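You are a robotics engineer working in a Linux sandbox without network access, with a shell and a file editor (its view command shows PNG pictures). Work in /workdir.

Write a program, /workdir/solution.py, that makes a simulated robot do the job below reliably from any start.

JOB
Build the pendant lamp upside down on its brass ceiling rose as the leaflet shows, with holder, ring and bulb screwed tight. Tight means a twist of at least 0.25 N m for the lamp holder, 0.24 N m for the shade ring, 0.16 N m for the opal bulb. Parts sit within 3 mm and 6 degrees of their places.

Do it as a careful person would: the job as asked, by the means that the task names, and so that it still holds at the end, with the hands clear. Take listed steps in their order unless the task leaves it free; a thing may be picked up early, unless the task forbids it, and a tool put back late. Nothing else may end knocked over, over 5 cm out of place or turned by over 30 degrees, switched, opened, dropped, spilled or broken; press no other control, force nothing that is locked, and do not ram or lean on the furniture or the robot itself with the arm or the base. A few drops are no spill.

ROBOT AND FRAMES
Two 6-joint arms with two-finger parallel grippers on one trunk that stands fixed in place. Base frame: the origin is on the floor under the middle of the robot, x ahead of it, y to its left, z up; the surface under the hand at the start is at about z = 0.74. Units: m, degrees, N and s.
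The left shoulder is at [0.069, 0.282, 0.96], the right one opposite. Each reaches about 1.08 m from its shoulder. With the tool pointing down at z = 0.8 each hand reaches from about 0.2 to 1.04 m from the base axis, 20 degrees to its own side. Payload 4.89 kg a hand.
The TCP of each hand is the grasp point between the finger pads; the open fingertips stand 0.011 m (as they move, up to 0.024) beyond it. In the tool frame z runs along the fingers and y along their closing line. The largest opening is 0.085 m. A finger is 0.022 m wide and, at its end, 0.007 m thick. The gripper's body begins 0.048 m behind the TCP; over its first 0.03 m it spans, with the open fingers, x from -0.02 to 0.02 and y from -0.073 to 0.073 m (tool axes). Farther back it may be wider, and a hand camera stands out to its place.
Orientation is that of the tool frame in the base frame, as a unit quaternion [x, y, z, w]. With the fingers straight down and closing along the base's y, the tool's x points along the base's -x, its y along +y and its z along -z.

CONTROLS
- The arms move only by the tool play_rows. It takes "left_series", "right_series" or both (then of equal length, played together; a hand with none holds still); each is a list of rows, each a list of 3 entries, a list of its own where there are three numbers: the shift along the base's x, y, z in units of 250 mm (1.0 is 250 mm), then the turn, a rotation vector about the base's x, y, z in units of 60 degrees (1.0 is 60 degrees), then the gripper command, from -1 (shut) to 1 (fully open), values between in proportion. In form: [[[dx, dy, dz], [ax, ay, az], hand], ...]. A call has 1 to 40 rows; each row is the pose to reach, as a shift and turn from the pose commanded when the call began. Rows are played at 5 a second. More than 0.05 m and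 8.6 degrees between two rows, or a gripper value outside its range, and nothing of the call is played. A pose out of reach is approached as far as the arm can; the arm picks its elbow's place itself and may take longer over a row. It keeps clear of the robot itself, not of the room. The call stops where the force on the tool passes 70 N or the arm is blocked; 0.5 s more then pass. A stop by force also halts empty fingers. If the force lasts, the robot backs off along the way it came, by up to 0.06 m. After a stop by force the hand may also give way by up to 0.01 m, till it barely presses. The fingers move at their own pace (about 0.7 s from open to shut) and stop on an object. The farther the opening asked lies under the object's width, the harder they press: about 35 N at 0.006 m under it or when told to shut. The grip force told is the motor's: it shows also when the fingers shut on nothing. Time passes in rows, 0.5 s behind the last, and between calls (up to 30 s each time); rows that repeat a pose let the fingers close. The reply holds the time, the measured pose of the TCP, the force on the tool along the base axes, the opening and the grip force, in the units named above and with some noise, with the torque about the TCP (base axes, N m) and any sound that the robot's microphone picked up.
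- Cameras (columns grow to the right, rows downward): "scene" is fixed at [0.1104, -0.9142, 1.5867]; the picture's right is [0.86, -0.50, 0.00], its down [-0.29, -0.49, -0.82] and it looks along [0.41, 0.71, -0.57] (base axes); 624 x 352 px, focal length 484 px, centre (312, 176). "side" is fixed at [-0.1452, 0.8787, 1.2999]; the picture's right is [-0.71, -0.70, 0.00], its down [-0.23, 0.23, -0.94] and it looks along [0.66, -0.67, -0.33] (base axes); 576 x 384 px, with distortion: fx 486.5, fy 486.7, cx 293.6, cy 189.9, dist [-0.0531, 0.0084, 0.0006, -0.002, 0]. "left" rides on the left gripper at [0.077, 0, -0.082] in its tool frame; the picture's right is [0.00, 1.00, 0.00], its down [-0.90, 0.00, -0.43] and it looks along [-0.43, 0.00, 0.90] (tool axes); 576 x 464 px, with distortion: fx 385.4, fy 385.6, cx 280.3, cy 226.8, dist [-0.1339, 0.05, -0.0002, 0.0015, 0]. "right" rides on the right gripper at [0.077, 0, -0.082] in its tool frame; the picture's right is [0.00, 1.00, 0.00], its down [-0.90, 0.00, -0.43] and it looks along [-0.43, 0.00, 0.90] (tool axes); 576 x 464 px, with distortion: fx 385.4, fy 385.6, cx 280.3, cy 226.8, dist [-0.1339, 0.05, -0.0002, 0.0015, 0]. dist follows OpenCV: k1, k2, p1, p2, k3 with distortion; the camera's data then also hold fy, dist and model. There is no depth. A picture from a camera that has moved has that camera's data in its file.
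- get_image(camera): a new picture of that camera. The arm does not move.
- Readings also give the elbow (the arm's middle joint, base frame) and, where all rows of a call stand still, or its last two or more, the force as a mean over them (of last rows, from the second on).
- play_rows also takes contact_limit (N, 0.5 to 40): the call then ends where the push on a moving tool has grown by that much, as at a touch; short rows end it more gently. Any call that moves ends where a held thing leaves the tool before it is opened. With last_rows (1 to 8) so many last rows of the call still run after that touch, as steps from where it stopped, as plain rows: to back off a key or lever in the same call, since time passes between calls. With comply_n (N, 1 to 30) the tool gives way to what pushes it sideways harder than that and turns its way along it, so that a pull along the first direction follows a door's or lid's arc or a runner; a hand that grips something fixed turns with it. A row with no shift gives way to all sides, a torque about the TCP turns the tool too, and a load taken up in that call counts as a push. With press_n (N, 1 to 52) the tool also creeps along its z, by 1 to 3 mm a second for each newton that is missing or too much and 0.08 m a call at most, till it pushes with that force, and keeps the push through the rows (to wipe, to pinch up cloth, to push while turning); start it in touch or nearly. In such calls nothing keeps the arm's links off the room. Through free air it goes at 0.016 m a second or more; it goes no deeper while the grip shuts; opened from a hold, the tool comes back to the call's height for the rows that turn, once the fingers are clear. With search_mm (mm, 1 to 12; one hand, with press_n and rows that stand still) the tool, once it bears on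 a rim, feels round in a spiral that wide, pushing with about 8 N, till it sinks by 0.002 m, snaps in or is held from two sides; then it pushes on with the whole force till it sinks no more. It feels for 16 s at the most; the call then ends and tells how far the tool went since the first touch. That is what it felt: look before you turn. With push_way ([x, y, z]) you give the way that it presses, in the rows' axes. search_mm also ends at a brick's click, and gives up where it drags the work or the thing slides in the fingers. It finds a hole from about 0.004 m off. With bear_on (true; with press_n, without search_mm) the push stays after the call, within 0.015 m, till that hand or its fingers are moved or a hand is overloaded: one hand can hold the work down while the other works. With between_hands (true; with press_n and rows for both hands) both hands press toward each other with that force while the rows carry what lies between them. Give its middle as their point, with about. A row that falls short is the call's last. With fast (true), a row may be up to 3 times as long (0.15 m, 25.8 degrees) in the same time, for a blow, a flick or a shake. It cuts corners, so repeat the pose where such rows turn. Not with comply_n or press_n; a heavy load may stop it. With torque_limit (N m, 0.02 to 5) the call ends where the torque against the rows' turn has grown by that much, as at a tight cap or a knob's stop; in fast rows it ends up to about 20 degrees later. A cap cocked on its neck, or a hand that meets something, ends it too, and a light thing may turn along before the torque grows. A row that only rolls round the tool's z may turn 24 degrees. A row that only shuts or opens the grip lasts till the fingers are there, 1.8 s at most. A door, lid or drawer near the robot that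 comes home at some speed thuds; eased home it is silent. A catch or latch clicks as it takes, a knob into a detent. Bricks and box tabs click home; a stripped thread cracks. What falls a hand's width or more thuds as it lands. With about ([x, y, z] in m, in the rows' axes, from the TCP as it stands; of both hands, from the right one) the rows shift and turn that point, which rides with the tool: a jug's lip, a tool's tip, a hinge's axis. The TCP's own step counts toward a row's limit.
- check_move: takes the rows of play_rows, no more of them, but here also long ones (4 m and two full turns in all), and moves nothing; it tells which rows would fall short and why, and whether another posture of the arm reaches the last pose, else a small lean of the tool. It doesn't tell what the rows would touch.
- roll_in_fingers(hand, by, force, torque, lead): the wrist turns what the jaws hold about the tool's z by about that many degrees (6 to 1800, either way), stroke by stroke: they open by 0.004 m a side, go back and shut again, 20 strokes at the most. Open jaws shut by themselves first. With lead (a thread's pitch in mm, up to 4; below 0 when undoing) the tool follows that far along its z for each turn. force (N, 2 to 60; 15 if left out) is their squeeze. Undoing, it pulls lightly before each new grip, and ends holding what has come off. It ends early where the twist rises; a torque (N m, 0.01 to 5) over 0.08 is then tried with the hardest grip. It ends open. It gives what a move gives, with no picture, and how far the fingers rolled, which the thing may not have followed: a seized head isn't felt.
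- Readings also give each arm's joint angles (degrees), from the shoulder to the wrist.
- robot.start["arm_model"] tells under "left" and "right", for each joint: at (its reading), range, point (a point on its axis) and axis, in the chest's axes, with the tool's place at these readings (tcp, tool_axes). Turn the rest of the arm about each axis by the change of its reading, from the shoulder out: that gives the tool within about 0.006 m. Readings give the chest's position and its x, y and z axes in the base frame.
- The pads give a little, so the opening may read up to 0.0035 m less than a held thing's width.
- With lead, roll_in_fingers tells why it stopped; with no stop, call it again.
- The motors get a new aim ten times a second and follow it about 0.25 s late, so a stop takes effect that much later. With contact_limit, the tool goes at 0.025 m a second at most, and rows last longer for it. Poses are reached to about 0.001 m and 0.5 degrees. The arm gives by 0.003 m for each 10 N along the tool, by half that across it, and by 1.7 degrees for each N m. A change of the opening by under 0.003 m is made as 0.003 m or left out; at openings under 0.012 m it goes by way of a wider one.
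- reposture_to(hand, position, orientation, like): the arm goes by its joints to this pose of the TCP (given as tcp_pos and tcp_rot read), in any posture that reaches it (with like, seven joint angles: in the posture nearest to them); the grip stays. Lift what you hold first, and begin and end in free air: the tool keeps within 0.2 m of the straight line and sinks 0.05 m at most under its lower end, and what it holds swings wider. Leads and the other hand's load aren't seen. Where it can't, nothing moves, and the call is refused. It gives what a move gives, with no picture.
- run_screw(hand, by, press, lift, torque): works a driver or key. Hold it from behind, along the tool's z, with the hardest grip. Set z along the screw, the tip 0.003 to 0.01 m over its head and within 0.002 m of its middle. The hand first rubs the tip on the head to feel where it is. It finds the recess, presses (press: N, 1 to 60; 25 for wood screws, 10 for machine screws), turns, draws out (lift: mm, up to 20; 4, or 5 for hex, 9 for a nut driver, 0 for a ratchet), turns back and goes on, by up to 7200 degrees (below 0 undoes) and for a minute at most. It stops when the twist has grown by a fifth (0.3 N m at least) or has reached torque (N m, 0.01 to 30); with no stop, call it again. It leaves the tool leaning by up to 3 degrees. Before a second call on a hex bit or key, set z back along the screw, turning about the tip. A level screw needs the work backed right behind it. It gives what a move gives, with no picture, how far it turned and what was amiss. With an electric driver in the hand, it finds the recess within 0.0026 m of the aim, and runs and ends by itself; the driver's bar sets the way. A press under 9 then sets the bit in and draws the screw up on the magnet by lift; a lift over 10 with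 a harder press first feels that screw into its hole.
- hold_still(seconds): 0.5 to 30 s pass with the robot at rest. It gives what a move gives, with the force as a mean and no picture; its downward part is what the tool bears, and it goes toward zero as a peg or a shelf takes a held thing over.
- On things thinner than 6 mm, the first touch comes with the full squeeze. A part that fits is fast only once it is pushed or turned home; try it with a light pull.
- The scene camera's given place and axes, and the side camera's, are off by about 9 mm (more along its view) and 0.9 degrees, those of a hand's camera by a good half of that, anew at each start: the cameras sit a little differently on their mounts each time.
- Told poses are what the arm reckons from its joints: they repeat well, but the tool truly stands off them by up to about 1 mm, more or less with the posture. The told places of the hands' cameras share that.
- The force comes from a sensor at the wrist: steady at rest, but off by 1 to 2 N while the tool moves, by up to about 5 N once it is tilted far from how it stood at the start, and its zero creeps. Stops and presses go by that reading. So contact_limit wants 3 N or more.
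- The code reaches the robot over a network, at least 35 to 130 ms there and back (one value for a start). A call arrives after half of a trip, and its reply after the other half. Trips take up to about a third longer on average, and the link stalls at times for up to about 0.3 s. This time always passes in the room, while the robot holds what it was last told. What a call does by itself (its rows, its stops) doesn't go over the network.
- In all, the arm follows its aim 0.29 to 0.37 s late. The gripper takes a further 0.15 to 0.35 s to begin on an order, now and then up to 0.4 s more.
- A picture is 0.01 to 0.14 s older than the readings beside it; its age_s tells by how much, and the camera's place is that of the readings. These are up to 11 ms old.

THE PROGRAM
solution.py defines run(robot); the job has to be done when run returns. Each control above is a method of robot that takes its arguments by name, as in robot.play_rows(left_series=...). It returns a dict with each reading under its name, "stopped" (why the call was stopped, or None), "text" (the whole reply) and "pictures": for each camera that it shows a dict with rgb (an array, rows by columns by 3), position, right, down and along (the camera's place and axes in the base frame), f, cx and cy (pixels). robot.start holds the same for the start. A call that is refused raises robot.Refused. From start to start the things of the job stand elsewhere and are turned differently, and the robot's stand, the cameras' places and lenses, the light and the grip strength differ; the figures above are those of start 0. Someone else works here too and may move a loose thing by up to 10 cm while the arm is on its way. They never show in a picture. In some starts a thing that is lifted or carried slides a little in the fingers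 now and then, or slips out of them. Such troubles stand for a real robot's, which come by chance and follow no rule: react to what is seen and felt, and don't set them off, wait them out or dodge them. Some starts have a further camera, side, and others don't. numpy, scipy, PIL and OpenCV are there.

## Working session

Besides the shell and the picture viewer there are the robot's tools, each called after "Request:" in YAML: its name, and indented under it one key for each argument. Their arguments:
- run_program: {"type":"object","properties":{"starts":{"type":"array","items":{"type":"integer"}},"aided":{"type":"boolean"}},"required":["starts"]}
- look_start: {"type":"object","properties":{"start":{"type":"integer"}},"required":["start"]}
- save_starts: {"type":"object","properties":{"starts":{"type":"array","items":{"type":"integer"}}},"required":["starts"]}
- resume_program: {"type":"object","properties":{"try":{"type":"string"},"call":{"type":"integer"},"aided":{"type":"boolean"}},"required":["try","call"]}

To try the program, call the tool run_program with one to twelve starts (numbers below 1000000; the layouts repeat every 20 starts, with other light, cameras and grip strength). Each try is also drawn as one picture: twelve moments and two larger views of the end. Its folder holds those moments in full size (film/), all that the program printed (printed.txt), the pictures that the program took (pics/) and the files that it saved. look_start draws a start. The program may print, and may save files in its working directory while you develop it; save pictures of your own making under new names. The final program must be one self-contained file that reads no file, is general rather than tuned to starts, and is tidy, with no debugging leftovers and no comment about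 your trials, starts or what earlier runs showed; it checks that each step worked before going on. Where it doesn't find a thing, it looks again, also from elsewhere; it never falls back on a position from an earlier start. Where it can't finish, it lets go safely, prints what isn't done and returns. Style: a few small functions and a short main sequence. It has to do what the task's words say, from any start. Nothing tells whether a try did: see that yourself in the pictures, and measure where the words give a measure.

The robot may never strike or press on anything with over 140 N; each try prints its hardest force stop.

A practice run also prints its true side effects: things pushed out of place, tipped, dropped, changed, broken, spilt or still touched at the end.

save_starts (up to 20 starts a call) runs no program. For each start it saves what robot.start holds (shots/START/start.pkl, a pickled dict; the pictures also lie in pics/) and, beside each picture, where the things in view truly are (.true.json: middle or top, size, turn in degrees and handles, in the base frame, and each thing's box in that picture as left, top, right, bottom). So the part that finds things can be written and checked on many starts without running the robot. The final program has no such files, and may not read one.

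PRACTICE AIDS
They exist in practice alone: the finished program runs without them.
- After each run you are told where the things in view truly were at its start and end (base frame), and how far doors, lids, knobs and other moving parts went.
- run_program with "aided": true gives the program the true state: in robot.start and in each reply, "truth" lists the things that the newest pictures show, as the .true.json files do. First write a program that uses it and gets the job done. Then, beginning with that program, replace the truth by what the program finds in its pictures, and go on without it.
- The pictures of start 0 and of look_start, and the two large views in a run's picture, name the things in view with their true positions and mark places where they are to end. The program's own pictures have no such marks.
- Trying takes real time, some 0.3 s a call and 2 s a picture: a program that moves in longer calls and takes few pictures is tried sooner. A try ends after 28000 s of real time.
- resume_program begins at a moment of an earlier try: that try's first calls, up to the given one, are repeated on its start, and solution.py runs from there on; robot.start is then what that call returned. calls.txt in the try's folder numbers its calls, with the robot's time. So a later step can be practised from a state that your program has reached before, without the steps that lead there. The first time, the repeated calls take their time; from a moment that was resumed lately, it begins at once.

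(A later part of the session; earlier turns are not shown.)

```bash
cd /workdir && ls runs | tail -8 && ls runs/016_start21 && ls runs/016_start21/film && grep -v '    play' runs/016_start21/trace.txt | head -150
```

```text
014_start36
014_start37
014_start38
014_start39
015_start0
016_start20
016_start21
016_start22
calls.txt
film
film.png
log.pkl
pics
printed.txt
solution.py
trace.txt
00_0s.png
01_39s.png
02_80s.png
03_114s.png
04_164s.png
05_230s.png
06_333s.png
07_461s.png
08_634s.png
09_742s.png
10_873s.png
11_1008s.png
0 >> get_bearings
6   look 0
8   look 1
11   look 2
14   look 3
16   look 4
19   look 5
19   mount [ 5.1 -1.3 -6.8  2.  13.1  0.9]
30   look 6
32   look 7
36   look 8
39   look 9
42   look 10
45   look 11
45   mount [-3.2 -0.9  9.8  0.5 -5.9 -0.2]
45 >> place_rose
45   plan <rose [748.1  65.    0. ] s0.92> left [0.7481 0.065  0.824 ] [-15.   0.   0.] [0.671 2.401]
58   look 12
58   recognise <rose [748.1  65.    0. ] s0.92> <rose [748.6  66.4   0. ] s0.79> 0.97
58   site [0.7486 0.0664 0.74  ] <rose [748.6  66.4   0. ] s0.79> [<collar [709.2 181.1   0. ] s0.95>, <sleeve [577.1 100.3   0. ] s0.97>, <spacer [968.3 188.7   0. ] s1.00>, <gallery [875.4 101.3   0. ] s0.95>, <holder [706.2 281.2   0. ] s0.84>, <gasket [831.5 313.6  15. ] s0.94>, <gasket [850.  222.8  15. ] s0.90>, <shade [ 863.8 -183.9    0. ] s0.85>, <ring [ 607.9 -118.3    0. ] s0.94>, <bulb [ 649.  -185.1   12.8] ax [0.78  0.587 0.218] s0.94>, <block [ 665.1 -260.1    0. ] s0.98>, <rose [748.6  66.4   0. ] s0.79>]
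58 >> stand_bulb
58   plan <block [ 665.1 -260.1    0. ] s0.98> right [ 0.6651 -0.2601  0.7887] [0. 0. 0.] [ 0.516 -2.532]
68   look 13
68   recognise <block [ 665.1 -260.1    0. ] s0.98> <block [ 665.5 -260.     0. ] s0.96> 0.73
68 >> pick bulb
68   plan <bulb [ 649.  -185.1   12.8] ax [0.78  0.587 0.218] s0.94> right [ 0.6934 -0.1517  0.7703] [37. 40.  0.] [ 0.753 16.019]
72   look 14
72   recognise <bulb [ 649.  -185.1   12.8] ax [0.78  0.587 0.218] s0.94> <bulb [ 649.6 -185.    12.8] ax [0.777 0.59  0.218] s0.93> 0.56
84 >> insert right bulb
90   look 15
90   hold <bulb [ 665.4 -259.3   38.8] ax [0.004 0.005 1.   ] s0.83> <bulb [  31.4   -0.2 -689.9] ax [-0.613  0.004 -0.79 ] s0.00>
90   follow True <block [ 665.6 -260.     0. ] s0.00>
98 >> fit_part collar
98 >> pick collar
98   plan <collar [709.2 181.1   0. ] s0.95> left [0.7092 0.1811 0.7707] [-15.   0.   0.] [ 0.581 -5.88 ]
106   look 16
106   recognise <collar [709.2 181.1   0. ] s0.95> <collar [709.1 182.6   0. ] s0.82> 0.95
116 >> insert left collar
120   look 17
120   hold <collar [749.7  65.5 112.8] ax [ 0.001 -0.001  1.   ] s0.89> <collar [  -1.8   -0.6 -707.6] ax [-0.005 -0.002 -1.   ] s0.00>
120   follow True <rose [748.6  66.6   0. ] s0.00>
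130   look 18
130   follow True <rose [748.4  66.4   0. ] s0.00>
130   measure <collar [748.5  66.5  20.8] s0.52> 1.0
130 >> fit_part sleeve
130 >> pick sleeve
130   plan <sleeve [577.1 100.3   0. ] s0.97> left [0.5771 0.1003 0.7754] [-15.   0.   0.] [0.497 4.089]
134   look 19
134   recognise <sleeve [577.1 100.3   0. ] s0.97> <sleeve [576.6 101.2   0. ] s0.86> 0.82
145 >> insert left sleeve
149   look 20
149   hold <sleeve [748.6  65.  112.7] ax [-0.009  0.     1.   ] s0.96> <sleeve [  -0.6   -0.7 -703.7] ax [ 0.005 -0.006 -1.   ] s0.00>
149   follow True <rose [748.5  66.5   0. ] s0.00>
158   look 21
158   follow True <rose [748.4  66.6   0. ] s0.00>
158   measure <sleeve [748.1  66.4  37.3] s0.80> 0.53
158 >> fit_part spacer
158 >> pick spacer
158   plan <spacer [968.3 188.7   0. ] s1.00> left [0.9634 0.1887 0.7689] [  0. -12.   0.] [0.776 6.377]
162   look 22
162   recognise <spacer [968.3 188.7   0. ] s1.00> <spacer [968.8 191.3   0. ] s0.93> 1.0
170 >> insert left spacer
174   look 23
174   hold <spacer [749.6  65.6 112.9] ax [-0.005  0.008  1.   ] s0.84> <spacer [  -0.    -0.8 -709.3] ax [-0.198  0.001 -0.98 ] s0.00>
174   follow True <rose [748.4  66.8   0. ] s0.00>
182   look 24
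182   follow True <rose [747.9  67.5   0. ] s0.00>
182   measure <spacer [747.8  67.2  70.7] s0.82> 0.75
182 >> fit_part gallery
182 >> pick gallery
182   plan <gallery [875.4 101.3   0. ] s0.95> left [0.8754 0.1013 0.7642] [-15.   0.   0.] [ 0.767 -2.391]
186   look 25
186   recognise <gallery [875.4 101.3   0. ] s0.95> <gallery [876.1 103.6   0. ] s0.88> 0.96
196 >> insert left gallery
199   look 26
199   hold <gallery [747.2  67.2 113.7] ax [-0.002 -0.004  1.   ] s0.86> <gallery [  -0.4   -0.7 -715. ] ax [ 0.009  0.002 -1.   ] s0.00>
199   follow True <rose [748.   67.2   0. ] s0.00>
207   look 27
207   follow True <rose [747.9  67.3   0. ] s0.00>
207   measure <gallery [747.6  67.3  85.1] s0.82> 0.94
207 >> fit_part holder
207 >> pick holder
207   plan <holder [706.2 281.2   0. ] s0.84> left [0.7062 0.2812 0.7934] [0. 0. 0.] [0.553 0.511]
212   look 28
212   recognise <holder [706.2 281.2   0. ] s0.84> <holder [705.5 281.1   0. ] s0.73> 0.71
220 >> insert left holder
225   look 29
225   hold <holder [748.6  66.6 113.8] ax [-0.025  0.011  1.   ] s0.79> <holder [  -1.5   -0.8 -686.1] ax [ 0.014  0.006 -1.   ] s0.00>
225   follow True <rose [748.1  67.4   0. ] s0.00>
232 >> screw holder
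233   look 30
233   follow True <rose [747.6  67.6   0. ] s0.00>
233   measure <holder [747.7  67.5  91.8] s0.76> 0.69
252   look 31
252   follow True <rose [748.3  68.    0. ] s0.00>
252   measure <holder [747.9  69.5  91. ] s0.74> 0.74
273   look 32
273   follow True <rose [748.2  67.1   0. ] s0.00>
273   measure <holder [747.8  68.5  90.4] s0.72> 0.72
296   look 33
296   follow True <rose [749.3  66.9   0. ] s0.00>
296   measure <holder [748.9  68.4  89.3] s0.71> 0.72
318   look 34
318   follow True <rose [749.6  66.7   0. ] s0.00>
318   measure <holder [749.   68.2  88.3] s0.74> 0.75
336   look 35
336   follow True <rose [750.5  66.6   0. ] s0.00>
336   measure <holder [750.7  66.4  87.9] s0.74> 0.85
336 >> tighten left
354   look 36
354   follow True <rose [751.3  66.2   0. ] s0.00>
354   measure <holder [751.9  66.2  87.6] s0.72> 0.71
354 >> fit_part gasket
354 >> pick gasket
354   plan <gasket [850.  222.8  15. ] s0.90> left [0.844  0.2001 0.778 ] [-15.   0.   0.] [ 0.706 -8.734]
359   look 37
359   recognise <gasket [850.  222.8  15. ] s0.90> <gasket [849.9 223.1  15. ] s0.90> 0.42
369 >> insert left gasket
373   look 38
373   hold <gasket [750.4  66.1 159.5] ax [ 0.008 -0.029  1.   ] s0.76> <gasket [   0.4   22.2 -714.9] ax [-0.015 -0.026 -1.   ] s0.00>
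373   follow True <rose [750.2  66.1   0. ] s0.00>
378   look 39
378   follow True <rose [751.   66.1   0. ] s0.00>
378   measure <gasket [750.9  65.4 114.2] s0.85> 0.46
378 >> fit_part shade
378 >> pick shade
378   plan <shade [ 863.8 -183.9    0. ] s0.85> right [ 0.8638 -0.2612  0.7938] [0. 0. 0.] [ 0.712 -1.835]
386   look 40
386   recognise <shade [ 863.8 -183.9    0. ] s0.85> <shade [ 863.6 -183.4    0. ] s0.86> 0.98
396 >> insert right shade
400   look 41
400   hold <shade [749.9  65.6 159.6] ax [0.006 0.007 1.   ] s0.81> <shade [  -0.5   76.6 -685.7] ax [ 0.001  0.012 -1.   ] s0.00>
400   follow True <rose [750.5  64.4   0. ] s0.00>
410   look 42
410   follow True <rose [750.9  64.4   0. ] s0.00>
410   measure <shade [750.5  64.1 117.6] s0.82> 0.97
410 >> fit_part gasket
410 >> pick gasket
410   plan <gasket [831.5 313.6  15. ] s0.94> left [0.8315 0.3371 0.778 ] [0. 0. 0.] [ 0.667 -3.738]
421   look 43
421   recognise <gasket [831.5 313.6  15. ] s0.94> <gasket [831.4 312.6  15. ] s0.89> 0.53
431 >> insert left gasket
436   look 44
436   hold <gasket [750.6  65.7 160.5] ax [ 0.004 -0.003  1.   ] s0.94> <gasket [   0.7  -22.9 -715.5] ax [-0.003 -0.    -1.   ] s0.00>
436   follow True <rose [750.1  66.4   0. ] s0.00>
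444   look 45
444   follow True <rose [751.1  66.3   0. ] s0.00>
444   measure <gasket [751.2  67.  121.7] s0.86> 0.4
444 >> fit_part ring
444 >> pick ring
```

View /workdir/start0/pics/000_scene.png

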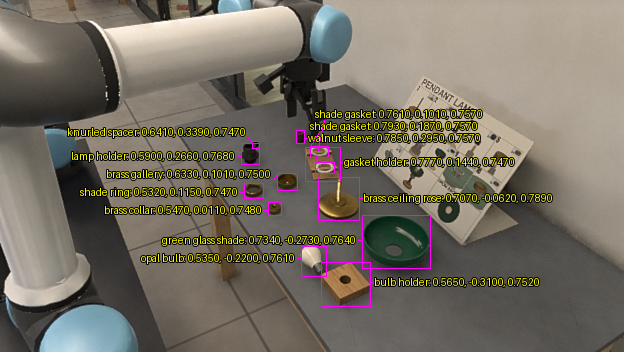

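```bash
cd /workdir && grep -v '    play' runs/016_start21/trace.txt | sed -n 150,230p; grep -n 'fit_part bulb' runs/016_start21/trace.txt
```

```text
444 >> pick ring
444   plan <ring [ 607.9 -118.3    0. ] s0.94> right [ 0.6079 -0.1183  0.7664] [15.  0.  0.] [ 0.513 -1.565]
455   look 46
455   recognise <ring [ 607.9 -118.3    0. ] s0.94> <ring [ 608.5 -117.8    0. ] s0.91> 0.96
466 >> insert right ring
471   look 47
471   hold <ring [750.7  67.1 160. ] ax [-0.021 -0.01   1.   ] s0.88> <ring [  -0.2   -0.1 -713.2] ax [ 0.015  0.004 -1.   ] s0.00>
471   follow True <rose [750.8  64.4   0. ] s0.00>
477 >> screw ring
488   look 48
488   follow True <rose [750.5  66.5   0. ] s0.00>
488   measure <ring [751.1  66.5 134.7] s0.74> 0.8
510   look 49
510   follow True <rose [749.3  67.3   0. ] s0.00>
510   measure <ring [750.6  68.  132.5] s0.57> 0.84
534   look 50
534   follow True <rose [749.7  68.7   0. ] s0.00>
534   measure <ring [751.3  69.2 130.4] s0.66> 0.83
554   look 51
554   follow True <rose [747.7  69.7   0. ] s0.00>
554   measure <ring [749.5  70.  128.8] s0.67> 0.85
573   look 52
573   follow True <rose [748.3  71.2   0. ] s0.00>
573   measure <ring [749.   71.2 126.1] s0.61> 0.89
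588   look 53
588   follow True <rose [746.6  70.5   0. ] s0.00>
588   measure <ring [747.   70.3 125.9] s0.72> 0.98
588 >> tighten left
608   look 54
608   follow True <rose [747.3  70.1   0. ] s0.00>
608   measure <ring [747.6  69.9 126.2] s0.74> 0.9
608 >> tighten left
625   look 55
625   follow True <rose [748.9  70.    0. ] s0.00>
625   measure <ring [749.   70.2 126. ] s0.77> 0.98
625 >> fit_part bulb
625 >> pick bulb
625   plan <bulb [ 665.5 -260.     4. ] s0.00> right [ 0.6655 -0.26    0.8001] [30.  0.  0.] [ 0.519 27.455]
633   look 56
633   recognise <bulb [ 665.5 -260.     4. ] s0.00> <bulb [ 664.8 -259.3    4. ] s0.79> 0.89
646 >> insert right bulb
651   look 57
651   hold <bulb [750.9  70.6 153.4] ax [-0.155 -0.083  0.984] s0.46> <bulb [  -3.5    0.6 -676.8] ax [ 0.178 -0.002 -0.984] s0.00>
651   follow False <rose [748.9  70.    0. ] s0.00>
651 >> find_stack
658   look 58
660   look 59
663   look 60
674   look 61
674   hold <bulb [767.6 141.1 160.4] ax [-0.001 -0.003  1.   ] s0.00> <bulb [  -3.5    0.6 -676.8] ax [ 0.178 -0.002 -0.984] s0.00>
674   follow True <rose [768.1 138.9   0. ] s0.00>
681 >> screw bulb
691   look 62
691   follow True <rose [769.3 141.2   0. ] s0.00>
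691   measure None None
691 PRINT Trouble: the bulb isn't on its thread.
691 >> free_hands
694 >> fit_part bulb
694 >> pick bulb
694   plan <bulb [ 664.8 -259.3    4. ] s0.79> left [ 0.6629 -0.2582  0.8008] [-30.  -6.   0.] [ 0.777 10.167]
698   look 63
698   recognise <bulb [ 664.8 -259.3    4. ] s0.79> None None
706   look 64
708   look 65
711   look 66
717   look 67
719   look 68
722   look 69
728   look 70
730   look 71
731   look 72
734   look 73
741   look 74
742   look 75
744   look 76
747   look 77
753   look 78
755   look 79
757   look 80
763   look 81
765   look 82
553:625 >> fit_part bulb
612:694 >> fit_part bulb
672:770 >> fit_part bulb
725:848 >> fit_part bulb
779:926 >> fit_part bulb
```

```bash
cd /workdir && n=$(grep -n 'fit_part bulb' runs/016_start21/trace.txt | head -1 | cut -d: -f1); sed -n "$n,+60p" runs/016_start21/trace.txt | cut -c1-220
```

```text
625 >> fit_part bulb
625 >> pick bulb
625   plan <bulb [ 665.5 -260.     4. ] s0.00> right [ 0.6655 -0.26    0.8001] [30.  0.  0.] [ 0.519 27.455]
626     play 425  l [746.5  70.  945.8] tilt 0.4 F [ 0.  -0.5  0.1] T -0.01 gap 66.8 0.1 w 43.7  
629     play 426  l [ 479.6  480.  1079.8] tilt 0.3 F [-0.6 -1.3  0.6] T -0.03 gap 66.8 0.1 w -26.5  
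632     play 427  r [ 664.9 -259.6  946. ] tilt 0.2 F [ 0.3 -0.2  0. ] T 0.0 gap 68.8 0.1 w 27.7  
633     play 428  r [ 665.2 -259.3  873.1] tilt 0.2 F [ 0.2 -0.2  0.4] T 0.01 gap 68.8 0.1 w 27.6  
633   look 56
633   recognise <bulb [ 665.5 -260.     4. ] s0.00> <bulb [ 664.8 -259.3    4. ] s0.79> 0.89
634     play 430  r [ 664.6 -259.7  853.1] tilt 0.2 F [ 0.4 -0.1  0.3] T 0.01 gap 68.8 0.0 w 27.6  
635     play 431  r [ 664.6 -258.9  853.1] tilt 0.2 F [ 0.2 -0.1  0.1] T 0.01 gap 68.8 0.0 w 27.5  
636     play 432  r [ 664.6 -259.   853.1] tilt 0.2 F [0.7 0.  0. ] T 0.0 gap 68.8 0.0 w 27.6  
637     play 433  r [ 665.7 -260.   853. ] tilt 0.2 F [0.1 0.1 0.2] T 0.0 gap 68.8 0.0 w 27.7  
641     play 434 conta=4 r [ 665.  -259.9  799.9] tilt 0.2 F [0.1 0.1 0.2] T 0.01 gap 68.8 0.0 w 27.7  
642     play 435  r [ 664.9 -259.9  800. ] tilt 0.2 F [ 0.5 -0.4  0.3] T 0.01 gap 46.0 17.8 w 27.7  
643     play 436  r [ 664.9 -259.9  800. ] tilt 0.2 F [ 0.4 -0.1  0.5] T 0.01 gap 46.0 17.6 w 27.7  
646     play 437  r [ 664.9 -259.5  873.4] tilt 0.2 F [ 0.5 -0.2 -0.5] T -0.01 gap 46.0 17.7 w 27.6  
646 >> insert right bulb
647     play 438  r [ 664.3 -259.5  957.4] tilt 0.2 F [-0.1  0.1 -0.5] T -0.01 gap 46.0 18.1 w 27.6  
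650     play 439  r [748.4  69.4 957.2] tilt 0.7 F [ 0.3 -2.6  0.5] T 0.02 gap 45.2 19.3 w 3.7  
651     play 440  r [748.1  68.9 956.6] tilt 0.5 F [-0.1 -1.8  1.1] T 0.02 gap 45.2 19.7 w 3.8  
651   look 57
651   hold <bulb [750.9  70.6 153.4] ax [-0.155 -0.083  0.984] s0.46> <bulb [  -3.5    0.6 -676.8] ax [ 0.178 -0.002 -0.984] s0.00>
651   follow False <rose [748.9  70.    0. ] s0.00>
651 >> find_stack
652     play 442  r [748.9  69.  966.8] tilt 0.5 F [ 0.2  0.  -0.6] T 0.01 gap 45.2 19.4 w 3.8  
656     play 443  r [ 479.7 -480.2 1080.6] tilt 0.3 F [ 0.4  0.4 -0.4] T 0.0 gap 45.2 19.1 w 26.6  
658     play 444  l [ 673.2  240.3 1091.3] tilt 14.8 F [ 0.7 -0.5  0.3] T -0.04 gap 85.2 0.0 w 3.9  
658   look 58
660     play 446  l [ 673.4  421.  1091.5] tilt 14.7 F [-0.2 -1.7  0.2] T -0.1 gap 85.2 0.1 w -11.2  
660   look 59
663     play 448  l [ 673.3   59.9 1091.1] tilt 14.9 F [-0.2 -1.3  0.3] T -0.07 gap 85.2 0.0 w 17.4  
663   look 60
666     play 450  l [ 479.8  480.3 1080.3] tilt 0.3 F [-0.6 -1.   0.4] T 0.0 gap 85.2 0.1 w -26.6  
668     play 451  r [ 479.7 -479.8 1080.1] tilt 0.2 F [ 0.5  0.1 -0.3] T -0.01 gap 45.2 19.3 w 0.1  
672     play 452  r [763.  134.6 967.5] tilt 10.4 F [-0.3 -0.1 -1. ] T 0.01 gap 45.2 19.3 w -148.4  
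673     play 453  r [763.2 134.3 963. ] tilt 10.4 F [-0.1 -0.1 -0.2] T 0.01 gap 45.2 20.3 w -148.3  
674     play 454  r [763.3 134.3 963.2] tilt 10.4 F [-0.1  0.  -0.1] T 0.0 gap 45.2 19.7 w -148.3  
674   look 61
674   hold <bulb [767.6 141.1 160.4] ax [-0.001 -0.003  1.   ] s0.00> <bulb [  -3.5    0.6 -676.8] ax [ 0.178 -0.002 -0.984] s0.00>
674   follow True <rose [768.1 138.9   0. ] s0.00>
675     play 456  r [763.2 132.4 952.6] tilt 10.4 F [-0.2  0.1 -0.4] T 0.0 gap 45.2 19.8 w -148.2  
676     play 457  r [764.3 132.3 952.9] tilt 10.4 F [-0.3  0.5 -0.1] T -0.01 gap 45.2 20.2 w -148.2  
677     play 458  r [763.3 132.3 952.4] tilt 10.4 F [ 0.2 -0.1 -0.2] T 0.01 gap 45.2 19.8 w -148.2  
678     play 459  r [763.3 132.3 952.6] tilt 10.4 F [ 0.2  0.1 -0.3] T 0.0 gap 45.2 19.9 w -148.2  
679     play 460 conta=4 r [763.8 132.1 943.1] tilt 10.4 F [-0.3 -0.3  0.9] T 0.0 gap 45.2 19.7 w -148.2 stop 7 (right): the force on the tool changed by as much as was asked; the commanded pose now lies on the row's lin
681     play 461  r [763.8 132.1 943.2] tilt 10.4 F [-0.1 -0.1  0.1] T 0.01 gap 62.0 0.0 w -148.2  
681 >> screw bulb
682     play 462  r [763.7 132.1 946. ] tilt 10.4 F [ 0.1  0.2 -0.1] T 0.0 gap 62.0 0.0 w -148.2  
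684     play 463  r [763.7 131.9 945.9] tilt 10.2 F [-0.3  0.3 -0.2] T -0.01 gap 62.0 0.1 w -0.2  
688     play 464  r [ 479.8 -480.1 1079.4] tilt 0.3 F [ 0.5  0.1 -0.3] T -0.01 gap 62.0 0.0 w 26.6  
691     play 465  l [768.2 138.4 982. ] tilt 0.3 F [-0.2 -1.4  0.3] T -0.01 gap 68.4 0.0 w 11.7  
691   look 62
691   follow True <rose [769.3 141.2   0. ] s0.00>
691   measure None None
691 PRINT Trouble: the bulb isn't on its thread.
691 >> free_hands
693     play 467  l [768.3 138.9 981.9] tilt 0.1 F [-0.2 -0.6  1.3] T 0.0 gap 80.4 0.0 w 11.6  
694     play 468  r [ 479.8 -479.9 1079.7] tilt 0.3 F [ 0.6 -0.1  0.2] T 0.0 gap 74.0 0.0 w 26.4  
694 >> fit_part bulb
694 >> pick bulb
```

```bash
cd /workdir && n=$(grep -n 'screw holder' runs/016_start20/trace.txt | head -1 | cut -d: -f1); sed -n "$((n-6)),+14p" runs/016_start20/trace.txt | cut -c1-200; grep -n 'follow' runs/016_start20/trace.txt | tail -4; cat runs/016_start20/printed.txt | head -30
```

```text
263     play 178  l [705.5 -60.2 898.6] tilt 0.7 F [-0.5 -0.3 -0.6] T 0.02 gap 38.8 34.3 w -2.8  
264     play 179  l [705.5 -60.2 898.6] tilt 0.7 F [-0.4 -0.3 -0.5] T 0.02 gap 38.8 34.1 w -2.8  
265     play 180  l [705.4 -61.7 898.4] tilt 0.7 F [-0.6 -0.1 -0.7] T 0.01 gap 38.8 33.7 w -2.7  
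266     play 181  l [705.8 -60.8 898.1] tilt 0.7 F [-0.7  0.  -0.6] T 0.0 gap 38.8 34.2 w -2.8  
268     play 182 conta=4 l [705.7 -60.2 886.8] tilt 0.3 F [ 0.   1.1 -0.1] T 0.03 gap 38.8 34.0 w -2.9 stop 6 (left): the force on the tool changed by as much as was asked; the commanded pose now lies
269     play 183  l [705.6 -60.4 887.3] tilt 0.4 F [-0.4 -0.6 -0.6] T 0.02 gap 53.6 0.0 w -2.9  
269 >> screw holder
273     play 184  l [ 479.8  479.7 1079.8] tilt 0.3 F [-0.6 -0.2 -0.3] T -0.01 gap 53.6 0.1 w -26.7  
277     play 185  r [707.1 -61.1 919.2] tilt 0.4 F [-0.9 -0.8 -0.3] T 0.01 gap 59.3 0.1 w -18.7  
277   look 31
277   follow False <rose [706.9 -61.2   0. ] s0.00>
277   measure None None
277 PRINT Trouble: the holder isn't on its thread.
277 >> free_hands
278     play 187  l [ 480.2  479.6 1079.5] tilt 0.1 F [-0.2 -0.6 -0.5] T 0.01 gap 65.5 0.1 w -26.6  
208:229   follow True <rose [706.9 -61.1   0. ] s0.00>
217:238   follow True <rose [707.  -61.3   0. ] s0.00>
242:262   follow True <rose [706.9 -61.2   0. ] s0.00>
253:277   follow False <rose [706.9 -61.2   0. ] s0.00>
Trouble: the left arm stopped in row 5 (left hand): the held thing left the tool; the commanded pose is now th
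Trouble: the holder isn't on its thread.
Trouble: the holder is nowhere to be seen.
Trouble: the holder is nowhere to be seen.
Trouble: the holder is nowhere to be seen.
Trouble: the holder is nowhere to be seen.
Not fitted: holder, gasket, shade, gasket, ring, bulb.
```

```bash
cd /workdir && n=$(grep -n 'fit_part bulb' runs/016_start22/trace.txt | head -1 | cut -d: -f1); sed -n "$n,+75p" runs/016_start22/trace.txt | cut -c1-200
```

```text
639 >> fit_part bulb
639 >> pick bulb
639   plan <bulb [ 665.1 -259.9    4. ] s0.00> right [ 0.6651 -0.2599  0.8001] [30.  0.  0.] [ 0.518 27.446]
640     play 408  r [672.1 -84.1 945.7] tilt 0.0 F [ 1.  -0.4 -0.9] T -0.01 gap 66.9 0.0 w 39.8  
642     play 409  r [ 665.1 -259.7  945.7] tilt 0.3 F [ 0.6 -1.2 -1. ] T -0.01 gap 66.9 0.0 w 27.5  
643     play 410  r [ 665.1 -259.4  872.9] tilt 0.2 F [ 0.4 -1.2  0. ] T 0.0 gap 66.9 0.0 w 27.5  
643   look 55
643   recognise <bulb [ 665.1 -259.9    4. ] s0.00> <bulb [ 662.5 -259.7    4. ] s0.77> 0.89
645     play 412  r [ 662.3 -259.4  852.8] tilt 0.2 F [ 1.2 -1.3 -0.9] T 0.0 gap 66.5 0.0 w 27.4  
646     play 413  r [ 661.9 -259.7  852.7] tilt 0.2 F [ 1.2 -0.7 -0.4] T -0.01 gap 66.5 0.1 w 27.5  
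646     play 414  r [ 663.3 -259.8  852.9] tilt 0.2 F [ 1.1 -0.4 -0.2] T -0.01 gap 66.9 0.0 w 27.5  
647     play 415  r [ 662.1 -259.1  852.9] tilt 0.2 F [ 1.1 -0.8 -0.3] T -0.01 gap 66.9 0.0 w 27.4  
652     play 416 conta=4 r [ 661.8 -260.1  800.3] tilt 0.2 F [ 0.7 -0.6 -1.1] T -0.01 gap 66.5 0.1 w 27.5  
653     play 417  r [ 661.7 -260.1  800.3] tilt 0.2 F [ 1.1 -0.1 -1.1] T -0.02 gap 45.2 17.5 w 27.5  
654     play 418  r [ 661.7 -260.1  800.3] tilt 0.2 F [ 0.7 -0.1 -1.3] T -0.01 gap 45.2 16.5 w 27.5  
656     play 419  r [ 661.9 -259.4  873. ] tilt 0.2 F [ 0.9 -0.8 -1.7] T -0.01 gap 45.2 17.0 w 27.4  
656 >> insert right bulb
658     play 420  r [ 661.7 -259.7  957.2] tilt 0.2 F [ 0.4 -1.2 -1.6] T -0.02 gap 45.2 17.6 w 27.4  
659     play 421  r [671.3 -86.1 964.9] tilt 0.3 F [ 0.3 -7.6 13.3] T 0.03 gap 45.2 17.8 w 2.4  
660     play 422  r [671.8 -85.8 964.9] tilt 0.3 F [-0.4 -8.3 15.8] T 0.04 gap 45.2 18.0 w 2.5  
660   look 56
660   hold <bulb [672.7 -86.9 167.9] ax [0.011 0.036 0.999] s0.80> <bulb [  -0.7   -1.4 -683. ] ax [-0.019  0.031 -0.999] s0.00>
660   follow False <rose [672.3 -85.3   0. ] s0.00>
660 >> find_stack
662     play 424  r [671.5 -85.3 965.1] tilt 0.3 F [ 0.2 -5.6  7. ] T -0.01 gap 45.2 17.4 w 2.3  
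663     play 425  r [ 673.1 -239.1 1091.9] tilt 15.3 F [ 0.3  0.2 -0.9] T -0.03 gap 45.2 18.0 w -3.7  
663   look 57
665     play 427  r [ 673.  -420.3 1092.1] tilt 15.2 F [ 0.4  0.3 -0.7] T -0.03 gap 45.2 17.4 w 11.2  
665   look 58
668     play 429  r [ 672.5  -59.4 1091.4] tilt 15.3 F [ 0.8 -0.8 -1.2] T -0.06 gap 45.2 17.5 w -17.2  
668   look 59
672     play 431  r [669.7 -61.2 956.8] tilt 1.8 F [ 0.8 -1.  -0.8] T 0.0 gap 45.2 17.7 w 1.2  
672   look 60
672   hold <bulb [671.1 -60.6 159.6] ax [0.005 0.008 1.   ] s0.80> <bulb [  -0.6   -1.6 -682.8] ax [-0.024  0.033 -0.999] s0.00>
672   follow True <rose [672.8 -61.3   0. ] s0.00>
673     play 433  r [670.6 -61.7 947.5] tilt 1.8 F [ 1.  -0.7 -1.3] T -0.01 gap 45.2 17.6 w 1.3  
674     play 434  r [671.3 -62.1 947.5] tilt 1.8 F [ 0.8 -0.4 -1.7] T 0.0 gap 45.2 17.3 w 1.4  
675     play 435  r [670.9 -62.8 947.5] tilt 1.8 F [ 0.2 -1.  -1.3] T -0.01 gap 45.2 17.9 w 1.4  
676     play 436  r [670.9 -62.7 947.4] tilt 1.8 F [ 0.2 -1.1 -1.6] T -0.01 gap 45.2 17.4 w 1.4  
678     play 437 conta=4 r [671.8 -61.8 934.5] tilt 1.9 F [1.5 0.8 0.8] T 0.0 gap 45.2 17.9 w 1.4 stop 6 (right): the force on the tool changed by as much as was asked; the commanded pose now lies on 
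679     play 438  r [671.3 -62.8 934.6] tilt 1.8 F [ 1.2 -0.3 -0.3] T 0.01 gap 61.9 0.2 w 1.4  
679 >> screw bulb
681     play 439  r [670.4 -62.1 946.1] tilt 2.4 F [ 1.  -1.2 -1. ] T -0.01 gap 68.0 0.0 w 1.5  
682     play 440  r [672.7 -60.9 982.7] tilt 0.5 F [ 0.4 -1.3 -1.3] T -0.02 gap 68.0 0.0 w -19.9  
682   look 61
682   follow True <rose [672.6 -62.3   0. ] s0.00>
682   measure <bulb [673.4 -61.1 137.9] s0.90> 0.94
685     play 442  r [672.6 -60.9 982.6] tilt 0.6 F [ 0.4 -1.3 -1.7] T -0.02 gap 68.0 0.2 w 160.2  
686     play 443  r [672.2 -61.8 934.1] tilt 0.6 F [-0.4 -0.1 -0.8] T -0.01 gap 68.0 0.1 w 160.2  
687     play 444  r [673.  -62.1 934.2] tilt 0.6 F [ 0.2 -0.4 -0.7] T -0.01 gap 68.0 0.0 w 160.2  
688     play 445  r [672.9 -62.  934.2] tilt 0.6 F [-0.3  0.2 -0.5] T -0.01 gap 68.0 0.1 w 160.2  
689     play 446  r [672.6 -63.2 934.2] tilt 0.5 F [-0.2  0.1 -0.6] T -0.01 gap 68.0 0.0 w 160.3  
690     play 447  r [672.5 -63.2 934.2] tilt 0.6 F [ 0.1 -0.6 -0.6] T -0.01 gap 68.0 0.0 w 160.3  
692     play 448  r [672.3 -62.2 934.7] tilt 0.4 F [ 1.   2.1 -1.3] T -0.01 gap 46.4 17.9 w 160.3  
693     play 449  r [672.3 -62.2 934.7] tilt 0.4 F [ 1.   1.5 -0.8] T -0.01 gap 46.4 17.9 w 160.3  
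700     play 450 press=5,torqu=0.1 r [671.3 -62.7 931.4] tilt 0.6 F [-3. -2.  4.] T 0.03 gap 46.4 18.1 w -159.7  
702     play 451  r [671.1 -62.8 931.3] tilt 0.5 F [-1.8 -0.3  2.8] T -0.01 gap 46.4 17.7 w -159.8  
704     play 452  r [670.2 -62.8 931.2] tilt 0.6 F [ 1.6 -1.  -1. ] T -0.02 gap 61.9 0.0 w -159.9  
704   look 62
704   follow True <rose [669.9 -61.6   0. ] s0.00>
704   measure None None
704 PRINT Trouble: the bulb isn't on its thread.
704 >> free_hands
705     play 454  l [ 480.   479.6 1079.8] tilt 0.4 F [ 0.1 -0.3 -0.5] T 0.0 gap 28.1 0.1 w -26.8  
707     play 455  r [670.2 -62.7 931.2] tilt 0.6 F [ 1.5 -0.9 -0.5] T -0.02 gap 74.1 0.1 w -159.9  
707 >> fit_part bulb
707 >> pick bulb
707   plan <bulb [ 662.5 -259.7    4. ] s0.77> right [ 0.6625 -0.2597  0.8001] [0. 0. 0.] [ 0.516 -2.578]
709     play 456  r [671.8 -62.4 945. ] tilt 0.6 F [ 0.4 -0.7 -0.8] T -0.02 gap 68.0 0.1 w -159.9  
711     play 457  r [671.7 -62.3 944.7] tilt 0.8 F [ 0.9 -0.1 -0.7] T -0.02 gap 68.0 0.1 w -0.1  
713     play 458  r [ 662.8 -260.6  946.2] tilt 0.1 F [-0.6 -0.4 -0.8] T -0.02 gap 68.0 0.1 w -2.6  
714     play 459  r [ 662.5 -260.   873.8] tilt 0.0 F [ 0.5 -0.4 -0.4] T -0.01 gap 68.0 0.1 w -2.7  
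714   look 63
714   recognise <bulb [ 662.5 -259.7    4. ] s0.77> None None
715     play 461  r [ 662.6 -260.   946.1] tilt 0.0 F [ 0.5 -0.1 -1.1] T -0.01 gap 85.1 0.1 w -2.7  
717     play 462  r [ 673.  -240.1 1091.7] tilt 14.7 F [ 0.3  0.6 -0.3] T -0.02 gap 85.1 0.0 w -4.0  
```

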